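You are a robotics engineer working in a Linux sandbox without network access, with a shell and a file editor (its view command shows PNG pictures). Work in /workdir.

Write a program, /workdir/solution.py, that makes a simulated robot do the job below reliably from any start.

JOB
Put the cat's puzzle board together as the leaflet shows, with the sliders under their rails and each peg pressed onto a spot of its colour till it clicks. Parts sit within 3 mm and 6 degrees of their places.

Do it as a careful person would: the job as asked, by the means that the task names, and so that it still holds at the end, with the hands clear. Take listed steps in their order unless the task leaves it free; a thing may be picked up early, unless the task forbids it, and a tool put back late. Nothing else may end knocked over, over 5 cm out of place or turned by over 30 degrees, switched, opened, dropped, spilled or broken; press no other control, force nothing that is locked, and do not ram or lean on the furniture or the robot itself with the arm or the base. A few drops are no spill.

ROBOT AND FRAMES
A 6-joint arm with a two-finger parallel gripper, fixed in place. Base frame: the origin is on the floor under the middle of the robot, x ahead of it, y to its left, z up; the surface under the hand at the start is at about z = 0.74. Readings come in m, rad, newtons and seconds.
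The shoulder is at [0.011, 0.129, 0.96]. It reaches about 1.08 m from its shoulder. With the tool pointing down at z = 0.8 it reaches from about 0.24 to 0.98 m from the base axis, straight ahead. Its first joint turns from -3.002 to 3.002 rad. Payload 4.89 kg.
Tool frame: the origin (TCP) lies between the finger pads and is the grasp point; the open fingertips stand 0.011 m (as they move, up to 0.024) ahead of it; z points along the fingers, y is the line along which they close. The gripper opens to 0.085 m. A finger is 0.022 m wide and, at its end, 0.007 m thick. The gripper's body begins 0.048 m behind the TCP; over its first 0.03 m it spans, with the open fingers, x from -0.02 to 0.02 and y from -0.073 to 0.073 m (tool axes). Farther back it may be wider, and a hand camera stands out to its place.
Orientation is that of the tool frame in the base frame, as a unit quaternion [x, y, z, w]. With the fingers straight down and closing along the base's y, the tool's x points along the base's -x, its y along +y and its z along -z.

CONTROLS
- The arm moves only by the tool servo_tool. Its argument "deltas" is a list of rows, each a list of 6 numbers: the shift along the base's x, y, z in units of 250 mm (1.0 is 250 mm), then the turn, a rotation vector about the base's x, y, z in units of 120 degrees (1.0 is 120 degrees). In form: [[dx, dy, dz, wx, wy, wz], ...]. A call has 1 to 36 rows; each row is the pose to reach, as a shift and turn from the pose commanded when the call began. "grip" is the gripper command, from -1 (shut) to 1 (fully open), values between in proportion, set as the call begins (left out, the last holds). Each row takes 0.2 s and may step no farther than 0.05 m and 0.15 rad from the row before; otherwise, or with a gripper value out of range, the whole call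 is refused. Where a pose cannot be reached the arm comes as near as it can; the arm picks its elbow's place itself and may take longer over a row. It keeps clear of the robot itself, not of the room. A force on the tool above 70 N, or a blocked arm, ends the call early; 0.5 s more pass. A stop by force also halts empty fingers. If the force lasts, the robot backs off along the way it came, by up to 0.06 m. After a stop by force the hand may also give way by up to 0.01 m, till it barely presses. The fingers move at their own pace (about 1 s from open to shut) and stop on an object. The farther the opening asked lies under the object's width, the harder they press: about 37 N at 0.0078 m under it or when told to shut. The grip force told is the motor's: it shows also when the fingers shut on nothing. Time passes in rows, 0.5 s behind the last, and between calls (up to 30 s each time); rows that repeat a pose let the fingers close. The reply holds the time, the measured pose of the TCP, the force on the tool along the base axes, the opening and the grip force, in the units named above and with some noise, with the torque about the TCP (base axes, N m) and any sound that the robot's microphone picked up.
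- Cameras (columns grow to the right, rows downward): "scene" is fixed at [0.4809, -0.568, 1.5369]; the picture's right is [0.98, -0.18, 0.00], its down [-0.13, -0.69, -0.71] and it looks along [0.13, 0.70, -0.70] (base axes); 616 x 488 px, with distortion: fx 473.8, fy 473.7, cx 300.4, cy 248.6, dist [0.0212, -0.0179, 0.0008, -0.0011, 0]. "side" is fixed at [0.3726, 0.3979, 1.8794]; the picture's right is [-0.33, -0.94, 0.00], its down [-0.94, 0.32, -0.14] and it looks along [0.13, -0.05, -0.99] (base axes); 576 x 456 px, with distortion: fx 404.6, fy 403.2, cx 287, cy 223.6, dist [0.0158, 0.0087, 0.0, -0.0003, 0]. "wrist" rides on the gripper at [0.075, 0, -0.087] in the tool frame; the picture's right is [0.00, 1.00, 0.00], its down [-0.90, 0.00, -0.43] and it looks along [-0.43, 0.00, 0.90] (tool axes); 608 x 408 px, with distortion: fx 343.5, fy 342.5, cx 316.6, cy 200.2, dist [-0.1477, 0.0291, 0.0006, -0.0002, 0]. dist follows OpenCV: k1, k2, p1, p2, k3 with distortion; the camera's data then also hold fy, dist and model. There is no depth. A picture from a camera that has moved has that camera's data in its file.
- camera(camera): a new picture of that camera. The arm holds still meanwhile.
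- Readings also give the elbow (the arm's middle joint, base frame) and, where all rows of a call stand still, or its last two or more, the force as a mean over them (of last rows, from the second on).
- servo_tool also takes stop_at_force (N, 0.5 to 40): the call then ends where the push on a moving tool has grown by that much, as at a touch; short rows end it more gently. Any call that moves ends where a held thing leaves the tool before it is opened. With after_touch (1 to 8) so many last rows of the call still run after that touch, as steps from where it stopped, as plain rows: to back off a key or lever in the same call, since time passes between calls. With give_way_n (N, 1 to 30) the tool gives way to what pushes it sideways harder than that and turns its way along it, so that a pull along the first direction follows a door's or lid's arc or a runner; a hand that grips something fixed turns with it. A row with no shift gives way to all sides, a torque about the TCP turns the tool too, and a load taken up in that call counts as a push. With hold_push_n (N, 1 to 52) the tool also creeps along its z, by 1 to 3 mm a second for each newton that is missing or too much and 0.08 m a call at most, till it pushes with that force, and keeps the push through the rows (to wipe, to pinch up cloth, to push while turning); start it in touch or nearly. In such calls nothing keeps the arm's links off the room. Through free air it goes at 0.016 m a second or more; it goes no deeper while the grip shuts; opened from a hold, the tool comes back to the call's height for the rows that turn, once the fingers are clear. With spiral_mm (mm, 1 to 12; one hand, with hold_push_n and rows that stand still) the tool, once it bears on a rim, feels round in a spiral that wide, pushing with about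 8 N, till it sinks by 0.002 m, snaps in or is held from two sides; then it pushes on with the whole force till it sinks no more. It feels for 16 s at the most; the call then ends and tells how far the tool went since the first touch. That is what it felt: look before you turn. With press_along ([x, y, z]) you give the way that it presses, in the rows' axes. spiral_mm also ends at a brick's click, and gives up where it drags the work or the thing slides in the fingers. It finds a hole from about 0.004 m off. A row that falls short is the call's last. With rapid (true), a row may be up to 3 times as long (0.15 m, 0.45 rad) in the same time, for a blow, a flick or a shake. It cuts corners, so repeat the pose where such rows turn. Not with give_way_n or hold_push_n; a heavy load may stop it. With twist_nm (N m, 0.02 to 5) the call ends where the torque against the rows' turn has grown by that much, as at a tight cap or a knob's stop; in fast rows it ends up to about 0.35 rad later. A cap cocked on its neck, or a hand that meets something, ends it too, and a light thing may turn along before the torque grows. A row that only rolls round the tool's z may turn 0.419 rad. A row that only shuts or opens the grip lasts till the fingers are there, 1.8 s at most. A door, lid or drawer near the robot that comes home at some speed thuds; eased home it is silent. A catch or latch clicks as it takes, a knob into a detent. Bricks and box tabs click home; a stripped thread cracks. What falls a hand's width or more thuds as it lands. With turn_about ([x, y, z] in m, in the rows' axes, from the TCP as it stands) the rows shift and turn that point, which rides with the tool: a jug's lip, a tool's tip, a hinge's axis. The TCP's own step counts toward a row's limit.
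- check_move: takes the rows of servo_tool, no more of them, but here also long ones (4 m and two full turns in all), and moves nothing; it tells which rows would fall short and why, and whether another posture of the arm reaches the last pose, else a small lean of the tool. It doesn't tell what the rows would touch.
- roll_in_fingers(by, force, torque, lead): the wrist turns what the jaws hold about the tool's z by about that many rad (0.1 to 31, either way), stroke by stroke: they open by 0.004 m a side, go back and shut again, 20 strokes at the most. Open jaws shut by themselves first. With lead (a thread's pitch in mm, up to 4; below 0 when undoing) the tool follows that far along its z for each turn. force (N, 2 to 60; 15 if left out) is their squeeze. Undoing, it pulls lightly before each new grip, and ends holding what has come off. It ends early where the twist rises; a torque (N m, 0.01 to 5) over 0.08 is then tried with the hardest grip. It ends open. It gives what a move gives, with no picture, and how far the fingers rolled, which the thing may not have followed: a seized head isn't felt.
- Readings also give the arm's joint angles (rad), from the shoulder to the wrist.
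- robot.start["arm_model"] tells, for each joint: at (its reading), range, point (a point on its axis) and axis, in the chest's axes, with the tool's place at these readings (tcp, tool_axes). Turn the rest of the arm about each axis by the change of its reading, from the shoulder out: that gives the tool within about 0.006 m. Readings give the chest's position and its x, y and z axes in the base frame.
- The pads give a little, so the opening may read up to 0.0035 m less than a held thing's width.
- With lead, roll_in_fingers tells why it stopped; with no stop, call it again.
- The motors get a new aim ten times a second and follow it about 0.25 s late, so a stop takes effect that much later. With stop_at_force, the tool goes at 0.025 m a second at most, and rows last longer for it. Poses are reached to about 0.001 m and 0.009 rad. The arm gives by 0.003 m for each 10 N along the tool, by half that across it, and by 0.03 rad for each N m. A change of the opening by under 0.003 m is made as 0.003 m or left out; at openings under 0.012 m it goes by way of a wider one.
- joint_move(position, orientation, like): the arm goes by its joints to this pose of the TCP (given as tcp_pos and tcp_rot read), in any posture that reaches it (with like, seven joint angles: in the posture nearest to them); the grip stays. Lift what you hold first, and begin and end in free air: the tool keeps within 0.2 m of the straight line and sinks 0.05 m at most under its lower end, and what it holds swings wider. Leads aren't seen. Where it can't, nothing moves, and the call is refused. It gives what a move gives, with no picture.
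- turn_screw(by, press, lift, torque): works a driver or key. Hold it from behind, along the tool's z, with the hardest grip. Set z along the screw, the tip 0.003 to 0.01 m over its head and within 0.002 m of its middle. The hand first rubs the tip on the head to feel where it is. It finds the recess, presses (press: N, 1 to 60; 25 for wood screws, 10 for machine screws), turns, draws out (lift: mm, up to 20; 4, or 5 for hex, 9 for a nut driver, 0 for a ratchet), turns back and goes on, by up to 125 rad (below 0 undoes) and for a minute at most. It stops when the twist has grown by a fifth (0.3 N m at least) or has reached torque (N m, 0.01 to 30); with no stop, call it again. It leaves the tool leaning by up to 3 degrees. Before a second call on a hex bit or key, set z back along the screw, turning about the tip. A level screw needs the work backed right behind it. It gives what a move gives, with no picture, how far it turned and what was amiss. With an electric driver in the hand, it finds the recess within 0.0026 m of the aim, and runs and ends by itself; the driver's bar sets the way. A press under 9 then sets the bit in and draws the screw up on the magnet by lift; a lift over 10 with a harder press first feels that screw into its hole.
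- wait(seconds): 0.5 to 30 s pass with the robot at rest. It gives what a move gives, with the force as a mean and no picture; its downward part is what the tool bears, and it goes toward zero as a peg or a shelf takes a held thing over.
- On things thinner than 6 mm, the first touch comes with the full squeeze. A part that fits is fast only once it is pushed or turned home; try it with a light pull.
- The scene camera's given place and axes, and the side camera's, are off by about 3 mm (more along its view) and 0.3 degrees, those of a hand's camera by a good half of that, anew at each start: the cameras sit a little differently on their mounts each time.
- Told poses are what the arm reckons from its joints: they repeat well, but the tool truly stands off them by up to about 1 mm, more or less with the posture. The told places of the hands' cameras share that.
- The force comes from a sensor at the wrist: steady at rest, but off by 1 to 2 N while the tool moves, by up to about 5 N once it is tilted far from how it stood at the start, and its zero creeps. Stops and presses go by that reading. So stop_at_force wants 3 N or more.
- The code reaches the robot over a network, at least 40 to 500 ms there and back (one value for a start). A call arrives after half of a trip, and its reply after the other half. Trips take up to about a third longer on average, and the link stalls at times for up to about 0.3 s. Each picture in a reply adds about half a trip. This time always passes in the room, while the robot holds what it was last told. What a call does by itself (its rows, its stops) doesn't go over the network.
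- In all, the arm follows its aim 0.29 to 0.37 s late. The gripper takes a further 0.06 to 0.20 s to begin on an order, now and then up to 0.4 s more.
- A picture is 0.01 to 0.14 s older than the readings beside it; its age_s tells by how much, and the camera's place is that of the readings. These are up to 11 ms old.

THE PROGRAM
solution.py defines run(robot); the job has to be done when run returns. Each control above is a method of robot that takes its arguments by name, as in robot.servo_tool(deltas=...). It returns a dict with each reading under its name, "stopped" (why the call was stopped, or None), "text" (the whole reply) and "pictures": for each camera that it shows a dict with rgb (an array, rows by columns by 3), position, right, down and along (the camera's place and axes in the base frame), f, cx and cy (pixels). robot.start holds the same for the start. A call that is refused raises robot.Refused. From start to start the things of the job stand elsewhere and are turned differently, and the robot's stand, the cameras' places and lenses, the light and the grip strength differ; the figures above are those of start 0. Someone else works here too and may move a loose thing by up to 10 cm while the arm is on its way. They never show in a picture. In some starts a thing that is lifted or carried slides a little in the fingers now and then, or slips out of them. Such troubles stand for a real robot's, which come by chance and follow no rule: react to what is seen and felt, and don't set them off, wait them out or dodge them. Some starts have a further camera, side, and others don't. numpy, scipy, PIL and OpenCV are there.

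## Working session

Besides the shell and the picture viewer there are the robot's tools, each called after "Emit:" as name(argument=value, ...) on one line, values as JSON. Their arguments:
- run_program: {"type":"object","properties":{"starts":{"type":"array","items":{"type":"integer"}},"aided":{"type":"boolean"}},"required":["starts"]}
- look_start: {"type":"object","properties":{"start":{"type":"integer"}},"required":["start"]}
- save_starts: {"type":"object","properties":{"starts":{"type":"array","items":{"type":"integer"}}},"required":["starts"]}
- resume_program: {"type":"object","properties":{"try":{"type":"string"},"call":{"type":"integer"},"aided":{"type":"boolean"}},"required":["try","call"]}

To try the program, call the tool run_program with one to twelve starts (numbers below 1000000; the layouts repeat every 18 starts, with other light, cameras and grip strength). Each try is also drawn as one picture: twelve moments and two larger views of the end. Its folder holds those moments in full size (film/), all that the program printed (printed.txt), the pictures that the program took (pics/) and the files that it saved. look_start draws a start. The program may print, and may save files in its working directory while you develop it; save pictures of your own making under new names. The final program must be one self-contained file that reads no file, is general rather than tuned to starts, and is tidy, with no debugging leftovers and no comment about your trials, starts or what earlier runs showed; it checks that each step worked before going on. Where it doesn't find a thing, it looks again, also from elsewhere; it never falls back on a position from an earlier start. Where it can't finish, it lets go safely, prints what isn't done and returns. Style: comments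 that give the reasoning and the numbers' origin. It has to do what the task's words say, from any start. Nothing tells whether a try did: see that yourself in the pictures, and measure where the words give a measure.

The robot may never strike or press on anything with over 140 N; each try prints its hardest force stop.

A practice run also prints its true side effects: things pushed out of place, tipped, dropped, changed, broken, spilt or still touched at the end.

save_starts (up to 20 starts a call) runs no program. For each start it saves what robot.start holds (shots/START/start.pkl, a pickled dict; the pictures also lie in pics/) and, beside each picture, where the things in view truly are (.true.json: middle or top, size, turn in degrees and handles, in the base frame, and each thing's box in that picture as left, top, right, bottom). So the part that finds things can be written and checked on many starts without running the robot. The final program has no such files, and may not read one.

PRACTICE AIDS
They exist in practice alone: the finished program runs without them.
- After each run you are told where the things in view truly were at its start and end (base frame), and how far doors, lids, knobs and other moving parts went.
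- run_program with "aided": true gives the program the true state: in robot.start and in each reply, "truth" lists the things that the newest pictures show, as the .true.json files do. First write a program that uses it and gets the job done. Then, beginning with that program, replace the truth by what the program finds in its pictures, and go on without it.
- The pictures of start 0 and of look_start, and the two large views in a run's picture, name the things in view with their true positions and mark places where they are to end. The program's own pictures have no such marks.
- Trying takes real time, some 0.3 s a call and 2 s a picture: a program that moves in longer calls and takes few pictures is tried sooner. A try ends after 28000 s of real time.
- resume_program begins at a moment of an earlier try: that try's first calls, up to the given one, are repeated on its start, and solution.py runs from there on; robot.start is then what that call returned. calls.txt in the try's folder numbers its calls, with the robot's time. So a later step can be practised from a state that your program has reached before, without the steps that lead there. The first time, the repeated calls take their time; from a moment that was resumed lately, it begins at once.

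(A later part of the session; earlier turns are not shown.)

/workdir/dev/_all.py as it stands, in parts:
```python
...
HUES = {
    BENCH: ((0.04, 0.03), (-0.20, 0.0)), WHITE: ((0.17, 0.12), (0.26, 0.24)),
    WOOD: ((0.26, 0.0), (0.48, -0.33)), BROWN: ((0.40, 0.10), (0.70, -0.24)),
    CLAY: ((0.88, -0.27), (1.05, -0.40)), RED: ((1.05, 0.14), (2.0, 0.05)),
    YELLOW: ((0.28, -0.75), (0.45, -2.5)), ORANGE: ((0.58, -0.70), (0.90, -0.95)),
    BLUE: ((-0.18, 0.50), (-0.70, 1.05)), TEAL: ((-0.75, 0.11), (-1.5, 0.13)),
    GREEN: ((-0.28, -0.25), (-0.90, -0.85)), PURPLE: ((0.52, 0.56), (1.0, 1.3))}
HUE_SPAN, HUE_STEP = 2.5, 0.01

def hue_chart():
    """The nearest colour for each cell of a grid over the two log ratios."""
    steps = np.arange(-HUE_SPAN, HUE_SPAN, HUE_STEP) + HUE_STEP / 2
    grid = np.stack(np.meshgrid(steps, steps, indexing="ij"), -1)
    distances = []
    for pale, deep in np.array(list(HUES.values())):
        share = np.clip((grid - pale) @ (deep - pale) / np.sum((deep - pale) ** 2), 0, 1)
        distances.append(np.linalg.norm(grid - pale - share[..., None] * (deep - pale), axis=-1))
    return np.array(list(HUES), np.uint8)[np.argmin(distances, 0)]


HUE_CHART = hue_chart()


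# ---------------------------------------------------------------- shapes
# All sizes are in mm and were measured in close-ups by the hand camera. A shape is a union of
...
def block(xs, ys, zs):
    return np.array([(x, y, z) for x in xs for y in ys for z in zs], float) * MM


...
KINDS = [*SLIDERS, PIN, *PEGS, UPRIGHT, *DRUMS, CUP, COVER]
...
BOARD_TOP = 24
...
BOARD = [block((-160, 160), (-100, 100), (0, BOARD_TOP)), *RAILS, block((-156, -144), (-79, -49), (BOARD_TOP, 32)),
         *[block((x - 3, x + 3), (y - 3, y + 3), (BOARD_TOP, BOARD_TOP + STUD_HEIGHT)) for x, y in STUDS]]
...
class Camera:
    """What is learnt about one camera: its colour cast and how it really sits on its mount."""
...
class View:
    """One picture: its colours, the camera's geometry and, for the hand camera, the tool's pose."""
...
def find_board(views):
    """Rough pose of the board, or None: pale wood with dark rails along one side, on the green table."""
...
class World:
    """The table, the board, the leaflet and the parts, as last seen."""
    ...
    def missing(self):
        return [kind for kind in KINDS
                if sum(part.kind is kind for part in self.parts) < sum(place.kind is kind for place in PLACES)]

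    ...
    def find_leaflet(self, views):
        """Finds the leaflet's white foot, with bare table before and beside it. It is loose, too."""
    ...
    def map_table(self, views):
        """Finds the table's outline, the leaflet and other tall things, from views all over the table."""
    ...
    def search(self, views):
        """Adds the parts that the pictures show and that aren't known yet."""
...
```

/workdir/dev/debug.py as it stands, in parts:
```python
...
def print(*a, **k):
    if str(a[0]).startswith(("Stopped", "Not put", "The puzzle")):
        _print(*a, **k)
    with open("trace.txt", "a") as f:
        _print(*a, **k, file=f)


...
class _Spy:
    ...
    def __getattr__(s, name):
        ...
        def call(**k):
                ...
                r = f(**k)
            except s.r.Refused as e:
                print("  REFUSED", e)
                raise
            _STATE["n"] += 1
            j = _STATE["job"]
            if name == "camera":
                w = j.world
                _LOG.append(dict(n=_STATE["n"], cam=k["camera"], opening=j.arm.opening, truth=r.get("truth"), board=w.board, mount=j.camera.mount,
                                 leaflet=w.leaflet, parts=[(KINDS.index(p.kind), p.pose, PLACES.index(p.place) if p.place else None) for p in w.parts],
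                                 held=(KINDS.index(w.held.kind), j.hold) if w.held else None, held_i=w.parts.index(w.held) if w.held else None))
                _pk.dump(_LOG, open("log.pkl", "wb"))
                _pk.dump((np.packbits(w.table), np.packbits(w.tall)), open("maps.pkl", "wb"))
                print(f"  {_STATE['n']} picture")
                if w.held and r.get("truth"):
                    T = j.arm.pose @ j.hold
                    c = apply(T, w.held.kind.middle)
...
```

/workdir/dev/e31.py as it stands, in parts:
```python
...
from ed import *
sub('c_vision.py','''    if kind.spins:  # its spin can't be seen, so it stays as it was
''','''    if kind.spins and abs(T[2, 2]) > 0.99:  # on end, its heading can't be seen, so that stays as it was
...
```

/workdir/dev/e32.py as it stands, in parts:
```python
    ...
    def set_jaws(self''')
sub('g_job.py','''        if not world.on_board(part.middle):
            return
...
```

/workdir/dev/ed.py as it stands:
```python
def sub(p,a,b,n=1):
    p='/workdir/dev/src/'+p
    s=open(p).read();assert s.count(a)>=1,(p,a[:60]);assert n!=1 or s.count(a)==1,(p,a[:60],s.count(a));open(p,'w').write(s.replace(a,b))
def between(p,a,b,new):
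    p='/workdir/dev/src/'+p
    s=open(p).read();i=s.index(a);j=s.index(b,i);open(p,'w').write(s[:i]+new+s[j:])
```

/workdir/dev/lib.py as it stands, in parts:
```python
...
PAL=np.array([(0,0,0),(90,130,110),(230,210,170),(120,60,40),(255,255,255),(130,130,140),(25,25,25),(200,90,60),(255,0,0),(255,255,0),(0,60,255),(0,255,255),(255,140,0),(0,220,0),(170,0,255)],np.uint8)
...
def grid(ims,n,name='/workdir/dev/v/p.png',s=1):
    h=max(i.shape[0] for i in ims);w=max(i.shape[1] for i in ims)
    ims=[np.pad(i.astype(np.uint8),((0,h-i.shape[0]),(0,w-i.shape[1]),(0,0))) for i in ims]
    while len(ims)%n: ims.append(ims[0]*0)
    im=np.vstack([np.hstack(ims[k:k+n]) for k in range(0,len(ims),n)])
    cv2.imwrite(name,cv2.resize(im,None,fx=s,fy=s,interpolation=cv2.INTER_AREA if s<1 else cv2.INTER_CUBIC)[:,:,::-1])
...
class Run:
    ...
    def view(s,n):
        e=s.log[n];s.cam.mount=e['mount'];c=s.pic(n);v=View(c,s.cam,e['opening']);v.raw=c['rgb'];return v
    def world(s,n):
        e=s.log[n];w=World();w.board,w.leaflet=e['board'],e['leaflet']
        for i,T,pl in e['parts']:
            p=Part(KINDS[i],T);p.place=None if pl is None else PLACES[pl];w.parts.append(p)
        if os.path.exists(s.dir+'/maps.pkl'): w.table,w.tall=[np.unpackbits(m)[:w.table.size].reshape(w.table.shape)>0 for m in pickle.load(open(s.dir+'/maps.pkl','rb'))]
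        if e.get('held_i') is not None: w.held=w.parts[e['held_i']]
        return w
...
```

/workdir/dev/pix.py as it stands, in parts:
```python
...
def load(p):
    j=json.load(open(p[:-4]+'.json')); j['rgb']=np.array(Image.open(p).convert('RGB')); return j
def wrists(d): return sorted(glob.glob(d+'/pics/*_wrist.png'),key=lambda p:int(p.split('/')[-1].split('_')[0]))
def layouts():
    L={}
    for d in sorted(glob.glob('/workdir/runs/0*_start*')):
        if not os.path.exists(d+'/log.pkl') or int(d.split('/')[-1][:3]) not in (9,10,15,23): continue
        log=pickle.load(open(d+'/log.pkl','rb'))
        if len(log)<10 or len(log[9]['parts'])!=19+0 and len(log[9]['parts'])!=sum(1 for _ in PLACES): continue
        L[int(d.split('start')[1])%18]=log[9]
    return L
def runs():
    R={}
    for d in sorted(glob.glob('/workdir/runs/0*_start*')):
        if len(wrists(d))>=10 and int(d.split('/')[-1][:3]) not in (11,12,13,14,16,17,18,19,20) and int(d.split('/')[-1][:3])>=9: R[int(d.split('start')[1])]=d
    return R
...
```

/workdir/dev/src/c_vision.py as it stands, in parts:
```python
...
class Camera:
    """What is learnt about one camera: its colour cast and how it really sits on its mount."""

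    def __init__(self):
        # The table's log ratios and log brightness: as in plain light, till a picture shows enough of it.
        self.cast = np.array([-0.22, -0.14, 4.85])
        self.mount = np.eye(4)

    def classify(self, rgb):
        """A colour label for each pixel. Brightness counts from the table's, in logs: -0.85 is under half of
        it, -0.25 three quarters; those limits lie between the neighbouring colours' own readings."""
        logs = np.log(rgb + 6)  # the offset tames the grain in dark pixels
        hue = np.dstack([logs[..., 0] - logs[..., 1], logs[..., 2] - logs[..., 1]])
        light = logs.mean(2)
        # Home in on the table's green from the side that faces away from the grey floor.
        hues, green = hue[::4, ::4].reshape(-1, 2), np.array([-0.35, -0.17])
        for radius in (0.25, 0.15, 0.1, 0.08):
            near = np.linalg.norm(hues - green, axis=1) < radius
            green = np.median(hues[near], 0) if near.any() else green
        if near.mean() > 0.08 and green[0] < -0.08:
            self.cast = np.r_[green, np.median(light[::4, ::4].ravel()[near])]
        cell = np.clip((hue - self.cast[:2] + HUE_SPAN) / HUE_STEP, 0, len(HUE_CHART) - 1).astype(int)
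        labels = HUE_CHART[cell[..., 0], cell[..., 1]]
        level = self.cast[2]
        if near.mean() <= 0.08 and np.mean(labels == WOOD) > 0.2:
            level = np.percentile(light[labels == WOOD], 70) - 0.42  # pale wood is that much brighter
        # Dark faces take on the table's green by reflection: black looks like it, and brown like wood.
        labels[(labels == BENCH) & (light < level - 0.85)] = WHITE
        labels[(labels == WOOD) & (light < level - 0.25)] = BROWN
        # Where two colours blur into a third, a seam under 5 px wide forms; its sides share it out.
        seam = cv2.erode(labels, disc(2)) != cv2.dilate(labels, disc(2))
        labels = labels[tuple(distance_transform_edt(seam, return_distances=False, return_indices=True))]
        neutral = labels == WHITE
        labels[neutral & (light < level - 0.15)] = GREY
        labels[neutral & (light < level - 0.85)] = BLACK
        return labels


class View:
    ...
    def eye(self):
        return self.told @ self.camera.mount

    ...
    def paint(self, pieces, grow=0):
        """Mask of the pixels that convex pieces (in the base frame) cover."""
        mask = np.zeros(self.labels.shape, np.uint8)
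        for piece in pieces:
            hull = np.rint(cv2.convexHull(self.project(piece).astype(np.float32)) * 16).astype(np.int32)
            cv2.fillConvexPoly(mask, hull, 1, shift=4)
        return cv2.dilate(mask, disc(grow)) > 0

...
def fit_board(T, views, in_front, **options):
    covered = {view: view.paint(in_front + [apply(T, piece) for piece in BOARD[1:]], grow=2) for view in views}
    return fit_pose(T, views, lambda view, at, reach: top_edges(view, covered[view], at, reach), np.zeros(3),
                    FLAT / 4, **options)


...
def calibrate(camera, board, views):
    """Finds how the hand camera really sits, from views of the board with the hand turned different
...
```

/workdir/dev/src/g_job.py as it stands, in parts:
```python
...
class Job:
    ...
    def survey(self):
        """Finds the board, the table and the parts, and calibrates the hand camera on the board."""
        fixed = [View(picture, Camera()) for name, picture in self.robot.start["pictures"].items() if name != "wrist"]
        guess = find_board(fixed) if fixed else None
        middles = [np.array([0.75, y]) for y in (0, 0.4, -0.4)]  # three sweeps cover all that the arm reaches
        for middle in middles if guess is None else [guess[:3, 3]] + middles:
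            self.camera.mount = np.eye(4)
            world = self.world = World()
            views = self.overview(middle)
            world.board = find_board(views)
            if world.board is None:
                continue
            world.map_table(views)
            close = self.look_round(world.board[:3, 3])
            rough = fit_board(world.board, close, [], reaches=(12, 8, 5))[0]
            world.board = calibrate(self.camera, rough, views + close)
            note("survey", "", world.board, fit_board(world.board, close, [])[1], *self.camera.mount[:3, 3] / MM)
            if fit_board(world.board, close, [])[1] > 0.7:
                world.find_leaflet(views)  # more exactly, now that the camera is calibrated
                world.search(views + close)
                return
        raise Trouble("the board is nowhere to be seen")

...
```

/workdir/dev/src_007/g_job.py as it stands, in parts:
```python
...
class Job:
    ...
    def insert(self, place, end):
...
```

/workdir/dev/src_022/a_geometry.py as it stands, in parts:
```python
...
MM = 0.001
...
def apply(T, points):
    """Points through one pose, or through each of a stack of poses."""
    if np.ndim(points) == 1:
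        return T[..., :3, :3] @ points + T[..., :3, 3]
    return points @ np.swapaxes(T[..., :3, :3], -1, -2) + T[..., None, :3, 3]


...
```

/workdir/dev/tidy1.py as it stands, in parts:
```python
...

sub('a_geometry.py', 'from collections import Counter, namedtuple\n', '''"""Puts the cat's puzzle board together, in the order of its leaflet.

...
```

View /workdir/dev/v/p.png

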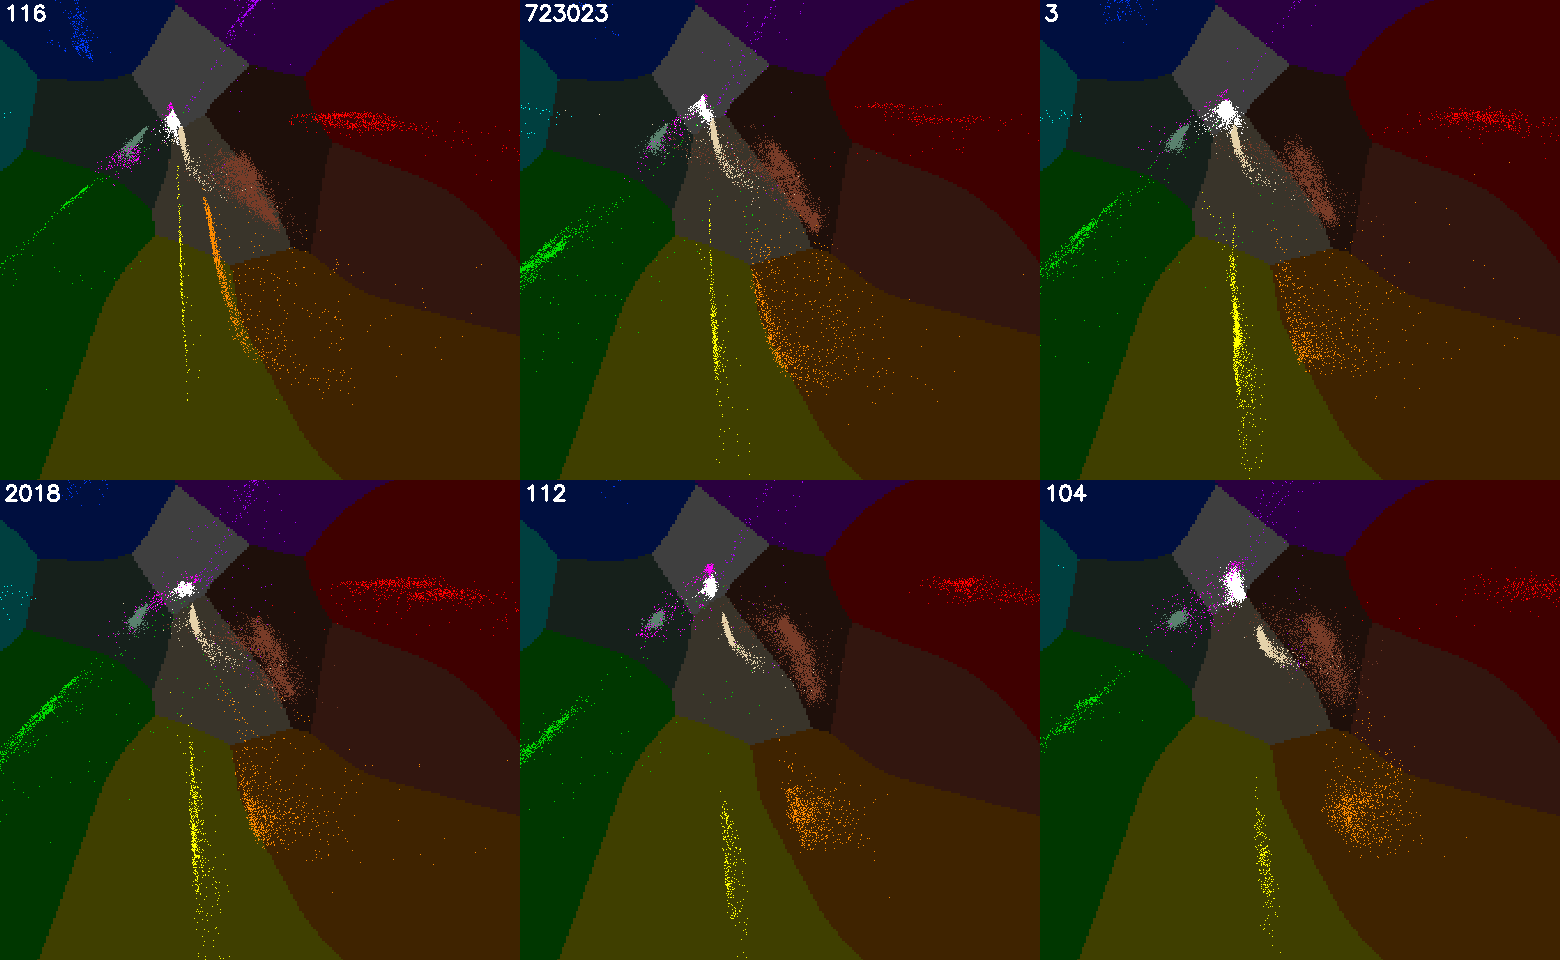

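```bash
cd /workdir/dev; cat > t44.py <<'E'
from lib import *
from scipy.optimize import brentq
P=pickle.load(open('pix.pkl','rb'))
def table_logs(c): 
    g=c[:,2]-(c[:,0]+c[:,1])/3
    return np.c_[g+c[:,0],g,g+c[:,1]]
def labels(z):
    h=np.c_[z[:,0]-z[:,1],z[:,2]-z[:,1]]; l=z.mean(1)
    c=np.clip((h+HUE_SPAN)/HUE_STEP,0,499).astype(int); L=HUE_CHART[c[:,0],c[:,1]]
    L[(L==BENCH)&(l<-0.85)]=WHITE; L[(L==WOOD)&(l<-0.25)]=BROWN
    n=L==WHITE; L[n&(l<-0.15)]=GREY; L[n&(l<-0.85)]=BLACK
    return L
def curve(p,off):
    def F(z,k):
        f=lambda u:u+k*np.exp(p*np.minimum(u,0.45))
        return f(z+off)-f(off)
    return F
def score(F,target,show=False):
    rows=[]
    for s,a in P.items():
        z=np.log(a[:,:3]+6)-table_logs(a[:,5:8]); t=a[:,3].astype(int); wood=np.median(z[t==WOOD],0)
        g=lambda k:np.diff(F(wood,k)[[1,0]])[0]-target
        k=0 if F is None or g(0)>0 else brentq(g,0,50)
        zz=z if F is None else F(z,k); L=labels(zz)
        ok=lambda c,cs:np.isin(L[t==c],cs).mean()
        rows.append([s,wood[0]-wood[1],k,ok(BENCH,[BENCH]),ok(WOOD,[WOOD]),ok(BROWN,[BROWN]),ok(WHITE,[WHITE,GREY]),ok(BLACK,[BLACK,GREY]),*[ok(c,[c]) for c in (RED,YELLOW,BLUE,TEAL,ORANGE,GREEN,PURPLE)],np.median(zz[t==WOOD].mean(1)),np.median(zz[t==BROWN].mean(1))])
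    rows=np.array(sorted(rows,key=lambda r:r[1]))
    if show:
        print('start  wr k bench wood brown white black red yel blue teal orange green purple woodL brownL')
        for r in rows[list(range(show))+[20,30,40,50]]: print('%6d'%r[0],' '.join('%.2f'%x for x in r[1:]))
    return rows
if __name__=='__main__':
    score(None,0,10)
    for p in (2,4,6,9):
      for off in ((-0.15,0,-0.08),(-0.2,0,-0.15),(-0.12,0,-0.1)):
        for target in (0.28,0.31):
            r=score(curve(p,np.array(off)),target)
            print(p,off,target,'116:',' '.join('%.2f'%x for x in r[0,2:]),'| next10 mean %.3f min %.2f'%(r[1:11,3:15].mean(),r[1:11,3:15].min()))
E
python t44.py
```

```text
start  wr k bench wood brown white black red yel blue teal orange green purple woodL brownL
   116 0.19 0.00 1.00 0.97 0.91 0.93 0.94 0.92 0.68 1.00 1.00 0.20 0.96 0.95 0.21 -0.68
     8 0.24 0.00 1.00 0.99 1.00 0.90 0.99 1.00 1.00 1.00 1.00 0.98 0.96 0.98 0.34 -0.77
723023 0.24 0.00 1.00 0.96 0.98 0.96 0.81 0.96 0.95 1.00 0.99 0.80 0.96 0.96 0.32 -0.73
  2018 0.25 0.00 1.00 0.98 0.99 0.98 0.95 0.99 0.99 1.00 1.00 0.85 0.97 0.95 0.32 -0.64
     7 0.25 0.00 1.00 0.98 1.00 0.97 0.95 1.00 1.00 1.00 1.00 0.97 0.95 0.97 0.32 -0.50
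     9 0.25 0.00 1.00 0.98 0.99 0.95 1.00 1.00 1.00 1.00 1.00 0.97 0.95 0.98 0.35 -0.78
     3 0.25 0.00 1.00 0.99 0.98 0.91 0.91 1.00 0.97 1.00 1.00 0.90 0.96 0.98 0.32 -0.71
    27 0.26 0.00 1.00 0.95 0.98 0.93 0.91 0.89 0.99 0.97 0.92 0.80 0.95 0.94 0.32 -0.69
    12 0.26 0.00 1.00 0.99 1.00 0.98 0.99 1.00 1.00 1.00 1.00 0.98 0.95 0.99 0.37 -0.54
    34 0.27 0.00 1.00 0.98 0.98 0.97 0.95 0.96 1.00 1.00 0.97 0.91 0.96 0.96 0.39 -0.73
    11 0.30 0.00 1.00 0.98 1.00 0.93 0.99 1.00 1.00 1.00 1.00 0.99 0.98 0.98 0.37 -0.73
    23 0.31 0.00 1.00 0.98 0.99 0.98 0.99 0.97 0.99 1.00 0.99 0.95 0.96 0.98 0.39 -0.62
   103 0.33 0.00 1.00 0.99 1.00 0.99 0.98 1.00 1.00 1.00 1.00 0.98 0.96 0.99 0.42 -0.77
   114 0.35 0.00 1.00 0.98 0.99 0.97 0.95 1.00 1.00 1.00 1.00 0.98 0.97 0.94 0.44 -0.76
2 (-0.15, 0, -0.08) 0.28 116: 0.24 1.00 0.99 1.00 0.87 0.98 1.00 0.86 1.00 1.00 0.75 0.96 0.97 0.32 -0.83 | next10 mean 0.973 min 0.82
2 (-0.15, 0, -0.08) 0.31 116: 0.32 1.00 0.98 0.99 0.85 0.99 1.00 0.90 1.00 1.00 0.85 0.96 0.97 0.36 -0.88 | next10 mean 0.974 min 0.83
2 (-0.2, 0, -0.15) 0.28 116: 0.29 1.00 0.99 0.99 0.87 0.98 1.00 0.89 1.00 1.00 0.76 0.96 0.97 0.34 -0.85 | next10 mean 0.973 min 0.82
2 (-0.2, 0, -0.15) 0.31 116: 0.39 1.00 0.98 0.93 0.85 0.98 1.00 0.92 1.00 1.00 0.85 0.96 0.97 0.38 -0.90 | next10 mean 0.973 min 0.83
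2 (-0.12, 0, -0.1) 0.28 116: 0.21 1.00 0.99 1.00 0.88 1.00 1.00 0.83 1.00 1.00 0.72 0.96 0.96 0.31 -0.81 | next10 mean 0.973 min 0.82
2 (-0.12, 0, -0.1) 0.31 116: 0.29 1.00 0.99 1.00 0.86 0.99 1.00 0.86 1.00 1.00 0.80 0.96 0.97 0.35 -0.85 | next10 mean 0.973 min 0.83
4 (-0.15, 0, -0.08) 0.28 116: 0.12 1.00 0.99 1.00 0.90 0.97 1.00 0.86 1.00 1.00 0.68 0.96 0.96 0.33 -0.76 | next10 mean 0.973 min 0.81
4 (-0.15, 0, -0.08) 0.31 116: 0.16 1.00 0.99 1.00 0.89 0.98 1.00 0.90 1.00 1.00 0.75 0.95 0.96 0.37 -0.78 | next10 mean 0.973 min 0.82
4 (-0.2, 0, -0.15) 0.28 116: 0.19 1.00 0.99 1.00 0.90 0.98 1.00 0.92 1.00 1.00 0.72 0.95 0.97 0.37 -0.79 | next10 mean 0.973 min 0.81
4 (-0.2, 0, -0.15) 0.31 116: 0.25 1.00 0.98 0.99 0.89 0.98 1.00 0.95 1.00 1.00 0.83 0.95 0.97 0.42 -0.83 | next10 mean 0.973 min 0.82
4 (-0.12, 0, -0.1) 0.28 116: 0.09 1.00 0.99 0.99 0.92 0.97 1.00 0.83 1.00 1.00 0.63 0.96 0.96 0.31 -0.74 | next10 mean 0.973 min 0.81
4 (-0.12, 0, -0.1) 0.31 116: 0.12 1.00 0.99 1.00 0.91 0.98 1.00 0.84 1.00 1.00 0.69 0.96 0.96 0.34 -0.76 | next10 mean 0.973 min 0.81
6 (-0.15, 0, -0.08) 0.28 116: 0.07 1.00 0.99 0.99 0.93 0.97 1.00 0.84 1.00 1.00 0.63 0.95 0.96 0.33 -0.73 | next10 mean 0.973 min 0.81
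6 (-0.15, 0, -0.08) 0.31 116: 0.09 1.00 0.99 1.00 0.91 0.98 1.00 0.89 1.00 1.00 0.68 0.95 0.96 0.37 -0.74 | next10 mean 0.973 min 0.81
6 (-0.2, 0, -0.15) 0.28 116: 0.16 1.00 0.98 1.00 0.91 0.97 1.00 0.98 1.00 1.00 0.73 0.95 0.97 0.43 -0.77 | next10 mean 0.973 min 0.81
6 (-0.2, 0, -0.15) 0.31 116: 0.21 1.00 0.96 0.99 0.89 0.99 1.00 1.00 1.00 1.00 0.79 0.95 0.97 0.50 -0.80 | next10 mean 0.974 min 0.82
6 (-0.12, 0, -0.1) 0.28 116: 0.05 1.00 0.99 0.98 0.92 0.97 0.99 0.81 1.00 1.00 0.59 0.96 0.96 0.30 -0.71 | next10 mean 0.973 min 0.81
6 (-0.12, 0, -0.1) 0.31 116: 0.07 1.00 0.99 1.00 0.93 0.97 1.00 0.83 1.00 1.00 0.62 0.95 0.96 0.34 -0.72 | next10 mean 0.973 min 0.81
9 (-0.15, 0, -0.08) 0.28 116: 0.04 1.00 0.99 0.97 0.93 0.97 0.99 0.84 1.00 1.00 0.59 0.96 0.96 0.33 -0.70 | next10 mean 0.973 min 0.81
9 (-0.15, 0, -0.08) 0.31 116: 0.05 1.00 0.99 0.99 0.93 0.97 1.00 0.87 1.00 1.00 0.63 0.95 0.96 0.37 -0.71 | next10 mean 0.972 min 0.81
9 (-0.2, 0, -0.15) 0.28 116: 0.17 0.99 0.92 0.99 0.81 0.98 1.00 1.00 1.00 1.00 0.34 0.94 0.97 0.61 -0.76 | next10 mean 0.973 min 0.81
9 (-0.2, 0, -0.15) 0.31 116: 0.23 0.93 0.62 0.98 0.74 1.00 1.00 0.98 1.00 1.00 0.17 0.94 0.98 0.74 -0.79 | next10 mean 0.973 min 0.81
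9 (-0.12, 0, -0.1) 0.28 116: 0.02 1.00 0.99 0.93 0.94 0.96 0.98 0.77 1.00 1.00 0.56 0.96 0.95 0.29 -0.69 | next10 mean 0.973 min 0.81
9 (-0.12, 0, -0.1) 0.31 116: 0.03 1.00 0.99 0.96 0.94 0.96 0.99 0.81 1.00 1.00 0.58 0.96 0.95 0.32 -0.70 | next10 mean 0.972 min 0.81
```

```bash
cd /workdir/dev; cat > t45.py <<'E'
from pix import *
for d in ('022_start116','021_start104','022_start723023'):
    cam=Camera(); out=[]
    for p in wrists('/workdir/runs/'+d)[1:60]:
        old=cam.cast; v=View(load(p),cam,0.085); L=np.log(v.rgb+6); m=v.labels==WOOD
        w=np.median(L[m],0) if m.mean()>0.03 else np.zeros(3)
        out.append('%.2f%s/%.2f/%.2f'%(cam.cast[2],'*' if cam.cast is old else '',w.mean(),w[0]-w[1]-cam.cast[0]))
    print(d,' '.join(out))
P=pickle.load(open('pix.pkl','rb'))
for s in (116,723023,112,104):
    a=P[s]; print(s,' '.join('%s'%np.percentile(a[a[:,3]==c,:3],q,axis=0).round().astype(int) for c,q in ((BENCH,50),(WOOD,50),(WOOD,95),(WHITE,95),(YELLOW,50),(ORANGE,50),(RED,50),(BROWN,50),(TEAL,50))))
E
python t45.py
```

```text
022_start116 5.07/5.19/0.20 5.20/5.36/0.20 5.19/5.26/0.21 5.14/5.24/0.22 5.16/5.37/0.20 5.18/5.32/0.21 5.14/5.34/0.20 5.09/5.28/0.20 5.06/5.25/0.19 5.10/5.32/0.20 5.18/5.39/0.20 5.06/5.26/0.20 5.14/5.34/0.20 5.11/5.33/0.20 5.11/5.33/0.20 5.09/5.19/0.22 5.18/5.35/0.20 5.11/5.20/0.21 5.14/5.23/0.22 5.07/5.26/0.20 5.03/5.20/0.21 5.14/0.00/0.14 5.08/5.27/0.22 5.11/5.32/0.20 5.09/5.27/0.20 5.18/5.37/0.19 5.14/5.35/0.20 5.16/5.36/0.19 5.12/5.30/0.19 5.10/5.29/0.20 5.17/5.33/0.19 5.19/5.33/0.20 5.15/5.24/0.23 5.10/5.17/0.21 5.16/5.23/0.22 5.09/5.29/0.20 5.18/5.36/0.20 5.11/5.31/0.20 5.10/5.32/0.20 5.08/5.31/0.20 5.18/5.35/0.20 5.17/5.32/0.20 5.12/5.34/0.21 5.23/5.32/0.21 5.13/5.30/0.20 5.14/5.25/0.22 5.12/5.31/0.20 5.12/5.31/0.20 5.15/5.26/0.21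 5.05/5.26/0.20 5.02/5.22/0.20 5.14/5.34/0.19 5.07/0.00/0.14 5.16/5.31/0.19 5.13/0.00/0.14 5.15/5.28/0.19 5.10/5.27/0.20 5.16/5.23/0.21 5.13/5.22/0.22
021_start104 4.70/5.00/0.39 4.66/5.07/0.35 4.70/5.10/0.35 4.63/5.06/0.37 4.57/5.03/0.36 4.55/4.94/0.38 4.64/5.12/0.36 4.65/5.08/0.37 4.66/5.12/0.36 4.64/0.00/0.31 4.52/5.02/0.38 4.60/5.05/0.38 4.63/5.03/0.38 4.59/5.10/0.29 4.55/4.93/0.41 4.56/5.02/0.37 4.62/5.08/0.38 4.65/5.15/0.29 4.47/4.90/0.40 4.61/5.06/0.38 4.61/5.07/0.37 4.57/5.04/0.37 4.52/4.99/0.39 4.60/5.03/0.38 4.54/5.00/0.38 4.68/0.00/0.31 4.59/5.13/0.38 4.64/5.12/0.35 4.36/5.01/0.32 4.70/5.16/0.37 4.62/5.02/0.39 4.60/5.04/0.38 4.56/5.01/0.38 4.54/5.03/0.30 4.50/4.97/0.30 4.72/5.10/0.34 4.40/5.06/0.32 4.62/5.09/0.38 4.61/5.05/0.39 4.56/5.02/0.38 4.57/5.06/0.37 4.63/4.88/0.42 4.53/5.06/0.38 4.48/5.00/0.31 4.54/5.02/0.36 4.60/5.07/0.38 4.47/4.94/0.39 4.59/5.04/0.38 4.55/5.02/0.38 4.57/5.07/0.36 4.47/5.08/0.33 4.61/5.07/0.37 4.61/5.04/0.38 4.62/5.01/0.39 4.56/4.94/0.39 4.68/5.18/0.28 4.57/5.11/0.34 4.63/5.08/0.36 4.50/4.92/0.39
022_start723023 5.04/5.31/0.25 5.01/5.29/0.25 5.01/5.20/0.27 5.00/5.25/0.28 4.97/5.27/0.26 4.92/5.20/0.26 4.93/5.26/0.26 4.90/5.22/0.25 4.96/5.27/0.25 5.07/5.20/0.29 5.00/5.25/0.27 4.95/5.27/0.25 4.87/5.19/0.26 4.94/5.23/0.26 4.93/5.17/0.26 4.98/5.29/0.25 4.96/5.29/0.25 4.95/5.01/0.34 4.98/5.23/0.26 4.94/5.25/0.25 4.90/5.21/0.25 5.00/0.00/0.18 5.01/5.29/0.25 5.05/5.33/0.25 4.98/5.27/0.25 4.88/5.18/0.26 4.97/5.27/0.27 4.98/5.24/0.23 4.98/5.28/0.26 4.86/5.18/0.27 4.93/5.21/0.26 4.87/5.14/0.28 4.90/5.08/0.28 5.04/5.14/0.30 4.91/5.08/0.27 5.03/5.23/0.25 5.03*/5.15/0.27 5.03*/5.10/0.27 4.86/5.09/0.28 4.96/5.12/0.27 5.00/5.13/0.27 4.89/5.11/0.27 4.92/5.19/0.29 4.92*/5.20/0.30 4.87/5.08/0.25 5.03/5.20/0.27 5.02/5.18/0.27 5.00/5.25/0.27 5.00*/5.11/0.29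 4.99/5.23/0.29 5.02/5.18/0.29 4.97/5.07/0.31 5.07/5.22/0.27 5.07/5.32/0.24 5.13/5.40/0.24 5.00/5.28/0.25 4.96/5.24/0.25 4.94/5.21/0.27 5.00/0.00/0.18
116 [153 177 158] [222 211 186] [234 224 204] [212 211 209] [224 213 107] [209 169  84] [207  87  83] [117  80  55] [ 66 199 195]
723023 [131 159 127] [216 200 162] [232 217 184] [213 212 201] [214 196  62] [210 144  44] [199  67  59] [98 65 42] [ 56 176 165]
112 [108 145 128] [203 197 166] [215 211 185] [199 208 213] [198 192  52] [200 138  48] [172  52  53] [88 64 51] [ 42 171 174]
104 [ 80 112 103] [171 160 132] [183 174 149] [175 181 185] [174 163  47] [171 106  39] [132  33  34] [59 43 34] [ 23 121 127]
```

```bash
cd /workdir/dev; cat > t46.py <<'E'
from lib import *
P=pickle.load(open('pix.pkl','rb'))
GL={WHITE:((0.14,0.08),(0.22,0.22)),WOOD:((0.19,0.01),(0.31,-0.2)),BROWN:((0.40,0.0),(0.62,-0.3)),RED:((0.8,0.09),(2.0,0.05)),CLAY:((0.85,-0.27),(1.0,-0.40)),
    YELLOW:((0.17,-0.27),(0.27,-2.5)),ORANGE:((0.32,-0.38),(0.6,-1.0))}
def lab(h,l,t):
    d=[]
    for c,e in HUES.items():
        pale,deep=np.array(e)+t*(np.array(GL.get(c,e))-e)
        sh=np.clip((h-pale)@(deep-pale)/np.sum((deep-pale)**2),0,1); d.append(np.linalg.norm(h-pale-sh[:,None]*(deep-pale),axis=1))
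    L=np.array(list(HUES))[np.argmin(d,0)]
    L[(L==BENCH)&(l<-0.85)]=WHITE; L[(L==WOOD)&(l<-0.25)]=BROWN
    n=L==WHITE; L[n&(l<-0.15)]=GREY; L[n&(l<-0.85)]=BLACK
    return L
rows=[];ims=[]
for s,a in P.items():
    Lg=np.log(a[:,:3]+6); h=np.c_[Lg[:,0]-Lg[:,1],Lg[:,2]-Lg[:,1]]-a[:,5:7]; l=Lg.mean(1)-a[:,7]; tr=a[:,3].astype(int)
    wr=np.median(h[tr==WOOD,0]); t=np.clip((0.30-wr)/0.11,0,1.2)
    r=[]
    for tt in (0,t):
        L=lab(h,l,tt); ok=lambda c,cs:np.isin(L[tr==c],cs).mean()
        r.append([ok(BENCH,[BENCH]),ok(WOOD,[WOOD]),ok(BROWN,[BROWN]),ok(WHITE,[WHITE,GREY]),ok(BLACK,[BLACK,GREY]),*[ok(c,[c]) for c in (RED,YELLOW,BLUE,TEAL,ORANGE,GREEN,PURPLE)]])
    rows.append((wr,s,t,np.array(r)))
rows.sort(key=lambda r:r[0])
print('start  wr t  bench wood brown white black red yel blue teal orange green purple')
for wr,s,t,r in rows[:22]: print('%6d %.2f %.2f'%(s,wr,t),' '.join('%3d%+3d'%(round(100*b),round(100*(b-a))) for a,b in r.T))
for wr,s,t,r in [rows[k] for k in (0,1,2,3,7,12)]:
    a=P[s]; L=np.log(a[:,:3]+6); h=np.c_[L[:,0]-L[:,1],L[:,2]-L[:,1]]-a[:,5:7]
    S=280; u=lambda h:np.int32(np.c_[(h[:,0]+0.4)*S,(0.4-h[:,1])*S])
    yy,xx=np.mgrid[:440,:480]; hh=np.dstack([xx/S-0.4,0.4-yy/S]).reshape(-1,2)
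    im=(PAL[lab(hh,0*hh[:,0],t)]*0.3).astype(np.uint8).reshape(440,480,3)
    for p,c in zip(u(h),a[:,3].astype(int)): cv2.circle(im,tuple(p),0,tuple(map(int,PAL[c] if c!=BLACK else (255,0,255))),-1)
    cv2.putText(im,str(s),(4,20),0,0.7,(255,255,255),2); ims.append(im)
grid(ims,3)
E
python t46.py
```

```text
start  wr t  bench wood brown white black red yel blue teal orange green purple
   116 0.19 0.99 100 +0  99 +2  99 +7  90 -3  94 +0 100 +8  97+30 100 +0 100 +0  94+74  96 +0  95 +0
     8 0.24 0.51 100 +0  99 +0 100 +0  88 -1  98 -1 100 +0 100 +0 100 +0 100 +0  98 +0  96 +0  98 +0
  2018 0.25 0.50 100 +0  98 +0  99 +1  98 +0  95 +0 100 +0 100 +1 100 +0 100 +0  95+10  96 +0  95 +0
723023 0.25 0.47 100 +0  97 +0  98 +1  96 +0  81 +1  97 +1  99 +4 100 +0  99 +0  96+16  96 +0  96 +0
     9 0.25 0.47 100 +0  98 +0  99 +0  93 -1 100 +0 100 +0 100 +0 100 +0 100 +0  95 -2  95 +0  98 +0
     7 0.25 0.46 100 +0  98 +0 100 +0  97 +0  95 +0 100 +0 100 +0 100 +0 100 +0  99 +2  95 +0  97 +0
     3 0.25 0.43 100 +0  99 +0  99 +0  91 +0  91 +0 100 +0  99 +2 100 +0 100 +0  94 +3  96 +0  98 +0
    12 0.26 0.36 100 +0  98 +0 100 +0  98 +0  99 +0 100 +0 100 +0 100 +0 100 +0  99 +1  95 +0  99 +0
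    27 0.26 0.35 100 +0  94 +0  98 +0  92 +0  92 +1  90 +1  99 +1  97 +0  92 +0  86 +5  95 +0  94 +0
    36 0.27 0.30 100 +0  98 +0  99 +0  93 +0  93 +0 100 +0 100 +0 100 +0  99 +0  94 +3  95 +0  98 +0
    34 0.27 0.29 100 +0  98 +0  98 +0  97 +0  95 +0  97 +1 100 +0 100 +0  97 +0  92 +1  96 +0  96 +0
    38 0.27 0.27 100 +0  98 +0 100 +0  96 +0 100 +0 100 +0 100 +0 100 +0 100 +0  98 +0  97 +0  97 +0
     6 0.28 0.23 100 +0  98 +0 100 +0  98 +0  95 -1 100 +0 100 +0 100 +0  99 +0  98 +0  96 +0  92 +0
    24 0.28 0.22 100 +0  99 +0 100 +0  99 +0  88 -1 100 +0 100 +0 100 +0  99 +0 100 +1  96 +0  95 +0
   106 0.28 0.22 100 +0  99 +0  99 +0  97 +0  98 +0 100 +0 100 +0 100 +0  98 +0  97 +0  96 +0  97 +0
    14 0.28 0.20 100 +0  99 +0  99 +0  94 -1  93 -1 100 +0 100 +0 100 +0 100 +0  99 +2  97 +0  94 +0
    16 0.29 0.10 100 +0  98 +0  99 +0  97 +0  99 +0 100 +0 100 +0 100 +0 100 +0  94 +0  98 +0  97 +0
 51021 0.29 0.09 100 +0  98 +0  98 +0  95 +0  95 +0  99 +1 100 +0 100 +0  98 +0  93 +0  96 +0  97 +0
     5 0.29 0.08 100 +0  97 +0  97 +0  98 +0  94 +1  84 +2  92 +1  98 +0  91 +0  87 +0  97 +0  95 +0
    11 0.29 0.06 100 +0  98 +0 100 +0  93 +0  99 +0 100 +0 100 +0 100 +0 100 +0  99 +0  98 +0  98 +0
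    18 0.29 0.05 100 +0  98 +0  99 +0  92 +0  94 +0 100 +0 100 +0 100 +0 100 +0  97 +0  92 +0  99 +0
     4 0.29 0.05 100 +0  99 +0  99 +0  96 +0  89 +0 100 +0 100 +0 100 +0 100 +0 100 +0  95 +0  98 +0
```

View /workdir/dev/v/p.png

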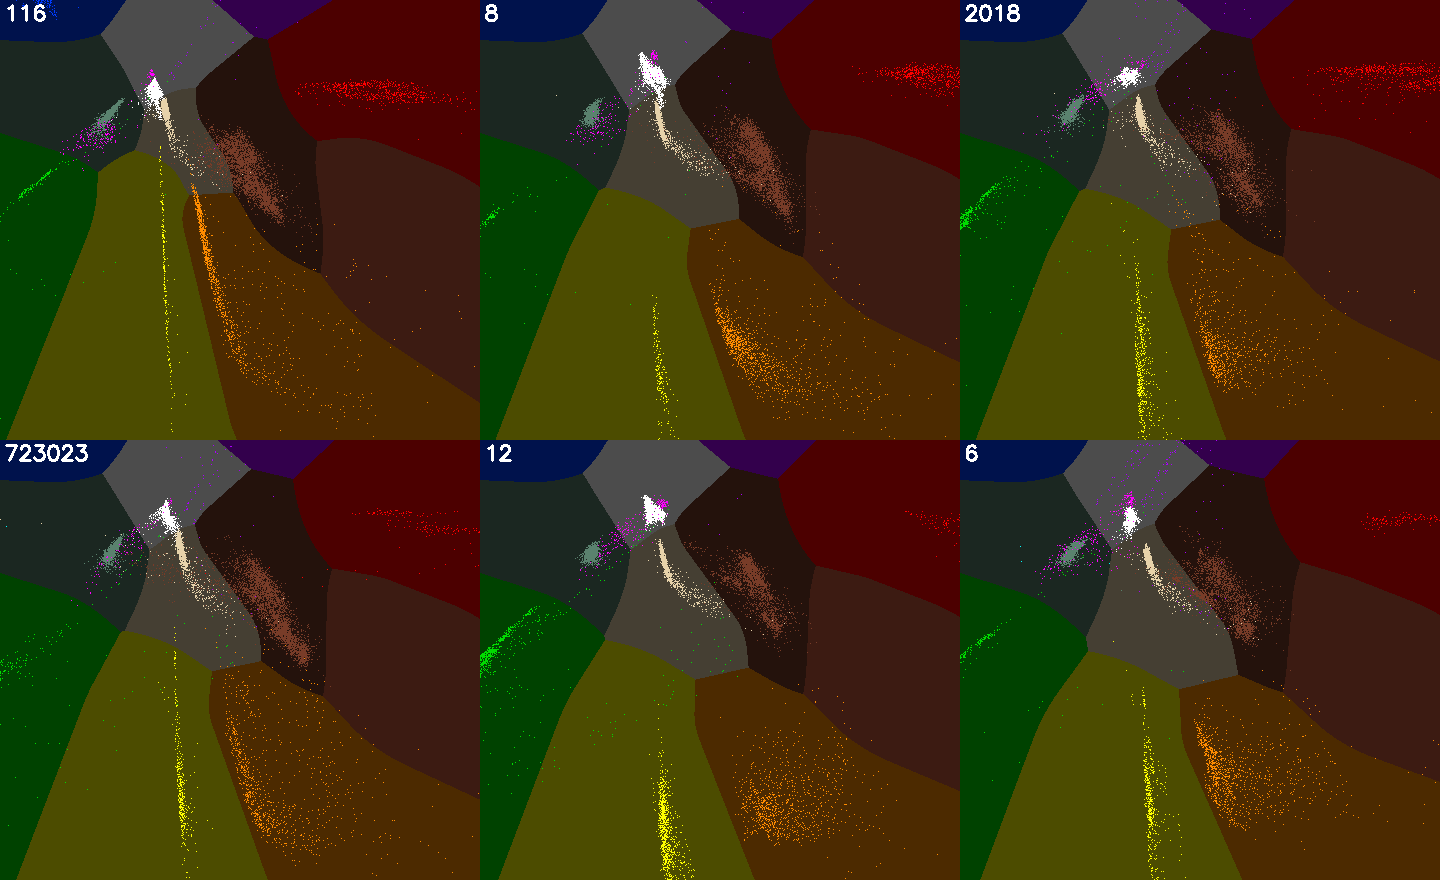

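```bash
cd /workdir/dev; cat > e33.py <<'E'
import sys; sys.path.insert(0,'/workdir/dev')
from ed import *
between('a_geometry.py','HUE_SPAN, HUE_STEP = 2.5','    return np.array(list(HUES)','''# In strong light the camera flattens whatever is bright, so these colours draw in towards white. The board
# tells how far: its red ratio is 0.30 or more in plain light (a glare of 0), and 0.19 at a glare of 1.
GLARING_HUES = {
    WHITE: ((0.14, 0.08), (0.22, 0.22)), WOOD: ((0.19, 0.01), (0.31, -0.20)),
    BROWN: ((0.40, 0.0), (0.62, -0.30)), RED: ((0.80, 0.09), (2.0, 0.05)),
    YELLOW: ((0.17, -0.27), (0.27, -2.5)), ORANGE: ((0.32, -0.38), (0.60, -1.0))}
PLAIN_WOOD, GLARING_WOOD = 0.30, 0.19
HUE_SPAN, HUE_STEP = 2.5, 0.01


@lru_cache(None)
def hue_chart(glare):
    """The nearest colour for each cell of a grid over the two log ratios."""
    steps = np.arange(-HUE_SPAN, HUE_SPAN, HUE_STEP) + HUE_STEP / 2
    grid = np.stack(np.meshgrid(steps, steps, indexing="ij"), -1)
    distances = []
    for colour, ends in HUES.items():
        pale, deep = (1 - glare) * np.array(ends) + glare * np.array(GLARING_HUES.get(colour, ends))
        share = np.clip((grid - pale) @ (deep - pale) / np.sum((deep - pale) ** 2), 0, 1)
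        distances.append(np.linalg.norm(grid - pale - share[..., None] * (deep - pale), axis=-1))
''')
sub('a_geometry.py','''

HUE_CHART = hue_chart()
''','')
sub('c_vision.py','''its colour cast and how it really sits on its mount."""''','''its colour cast, the glare and how it really sits on its mount."""''')
sub('c_vision.py','''        self.mount = np.eye(4)

    def classify''','''        self.glare = 0.5  # good enough to find the board in any light
        self.mount = np.eye(4)

    def learn_glare(self, views, board):
        """Measures the glare on the board's top, and labels the views anew."""
        top = [apply(board, block((-150, 150), (-25, 90), (BOARD_TOP,)))]
        reds = []
        for view in views:
            self.classify(view.rgb)  # for the cast in this view
            logs = np.log(view.rgb[view.paint(top) & (view.labels == WOOD)] + 6)
            reds.extend(logs[:, 0] - logs[:, 1] - self.cast[0])
        self.glare = float(np.clip((PLAIN_WOOD - np.median(reds)) / (PLAIN_WOOD - GLARING_WOOD), 0, 1.3))
        for view in views:
            view.labels = self.classify(view.rgb)

    def classify''')
sub('c_vision.py','''        cell = np.clip((hue - self.cast[:2] + HUE_SPAN) / HUE_STEP, 0, len(HUE_CHART) - 1).astype(int)
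        labels = HUE_CHART[cell[..., 0], cell[..., 1]]
''','''        chart = hue_chart(self.glare)
        cell = np.clip((hue - self.cast[:2] + HUE_SPAN) / HUE_STEP, 0, len(chart) - 1).astype(int)
        labels = chart[cell[..., 0], cell[..., 1]]
''')
sub('c_vision.py','''70) - 0.42  # pale wood is that much brighter''','''70) - (0.42 - 0.2 * self.glare)  # wood is that much brighter''')
sub('g_job.py','''            world.map_table(views)
''','''            self.camera.learn_glare(views, world.board)
            world.map_table(views)
''')
sub('g_job.py','''fit_board(world.board, close, [])[1], *self.camera.mount[:3, 3] / MM)''','''fit_board(world.board, close, [])[1], self.camera.glare, *self.camera.mount[:3, 3] / MM)''')
E
python e33.py; sed -i 's/mount=j.camera.mount,/mount=j.camera.mount, glare=j.camera.glare,/' debug.py; sed -i "s/s.cam.mount=e\['mount'\];/s.cam.mount=e['mount'];s.cam.glare=e.get('glare',0);/" lib.py
cat > t47.py <<'E'
"""The survey, offline, on the pictures of all runs."""
from pix import *
L=layouts(); R=runs(); sel=[int(a) for a in sys.argv[1:]] or sorted(R)
for s in sel:
    d=R[s]; cam=Camera(); ps=wrists(d)[1:10]; views=[View(load(p),cam,0.085) for p in ps[:6]]
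    w=World(); w.board=find_board(views)
    if w.board is None: print(s,'NO BOARD'); continue
    cam.learn_glare(views,w.board); w.map_table(views); close=[View(load(p),cam,0.085) for p in ps[6:]]
    w.board=calibrate(cam,fit_board(w.board,close,[],reaches=(12,8,5))[0],views+close); ag=fit_board(w.board,close,[])[1]
    w.find_leaflet(views); w.search(views+close); e=L.get(s%18)
    err=[min([np.linalg.norm(p.middle-apply(T,KINDS[i].middle)) for i,T,_ in e['parts'] if KINDS[i] is p.kind])*1000 for p in w.parts] if e else [0]
    print(s,'glare %.2f cast %.2f ag %.2f'%(cam.glare,cam.cast[0],ag),'n',len(w.parts),'missing',[k.name for k in w.missing()],'err',np.sort(err)[-2:].round(1),'leaflet',None if w.leaflet is None else (np.linalg.norm(w.leaflet[:3,3]-e['leaflet'][:3,3])*1000).round(1) if e else '', 'tall',w.tall[w.table].sum(),flush=True)
E
time python t47.py 116 8 2018 723023 104 43
```

```text
Traceback (most recent call last):
  File "/workdir/dev/e33.py", line 3, in <module>
    between('a_geometry.py','HUE_SPAN, HUE_STEP = 2.5','    return np.array(list(HUES)','''# In strong light the camera flattens whatever is bright, so these colours draw in towards white. The board
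    ~~~~~~~^^^^^^^^^^^^^^^^^^^^^^^^^^^^^^^^^^^^^^^^^^^^^^^^^^^^^^^^^^^^^^^^^^^^^^^^^^^^^^^^^^^^^^^^^^^^^^^^^^^^^^^^^^^^^^^^^^^^^^^^^^^^^^^^^^^^^^^^^^^^^^^^^^^^^^^^^^^^^^^^^^^^^^^^^^^^^^^^^^^^^^^^^^^
  File "/workdir/dev/ed.py", line 6, in between
    s=open(p).read();i=s.index(a);j=s.index(b,i);open(p,'w').write(s[:i]+new+s[j:])
                       ~~~~~~~^^^
ValueError: substring not found
Traceback (most recent call last):
  File "/workdir/dev/t47.py", line 8, in <module>
    cam.learn_glare(views,w.board); w.map_table(views); close=[View(load(p),cam,0.085) for p in ps[6:]]
    ^^^^^^^^^^^^^^^
AttributeError: 'Camera' object has no attribute 'learn_glare'

real	0m4.508s
user	0m4.187s
sys	0m0.169s
```

```bash
cd /workdir/dev; sed -i "s/a_geometry.py/b_shapes.py/" e33.py; python e33.py; time python t47.py 116 8 2018 723023 104 43
```

```text
116 glare 0.96 cast -0.14 ag 0.97 n 18 missing ['cup'] err [1.7 1.8] leaflet 3.9 tall 444
8 glare 0.48 cast -0.16 ag 0.99 n 18 missing ['cup'] err [1.5 1.6] leaflet 4.1 tall 207
2018 glare 0.48 cast -0.18 ag 0.98 n 19 missing [] err [1.5 1.6] leaflet 1.9 tall 557
723023 glare 0.47 cast -0.18 ag 0.99 n 19 missing [] err [2.5 2.9] leaflet 2.1 tall 2773Traceback (most recent call last):
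  File "/workdir/dev/t47.py", line 12, in <module>
    print(s,'glare %.2f cast %.2f ag %.2f'%(cam.glare,cam.cast[0],ag),'n',len(w.parts),'missing',[k.name for k in w.missing()],'err',np.sort(err)[-2:].round(1),'leaflet',None if w.leaflet is None else (np.linalg.norm(w.leaflet[:3,3]-e['leaflet'][:3,3])*1000).round(1) if e else '', 'tall',w.tall[w.table].sum(),flush=True)
                                                                                                                                                                                                                                         ~~~~~~~~~~~~^^^^^^
TypeError: 'NoneType' object is not subscriptable

real	1m47.641s
user	1m41.215s
sys	0m1.759s
```

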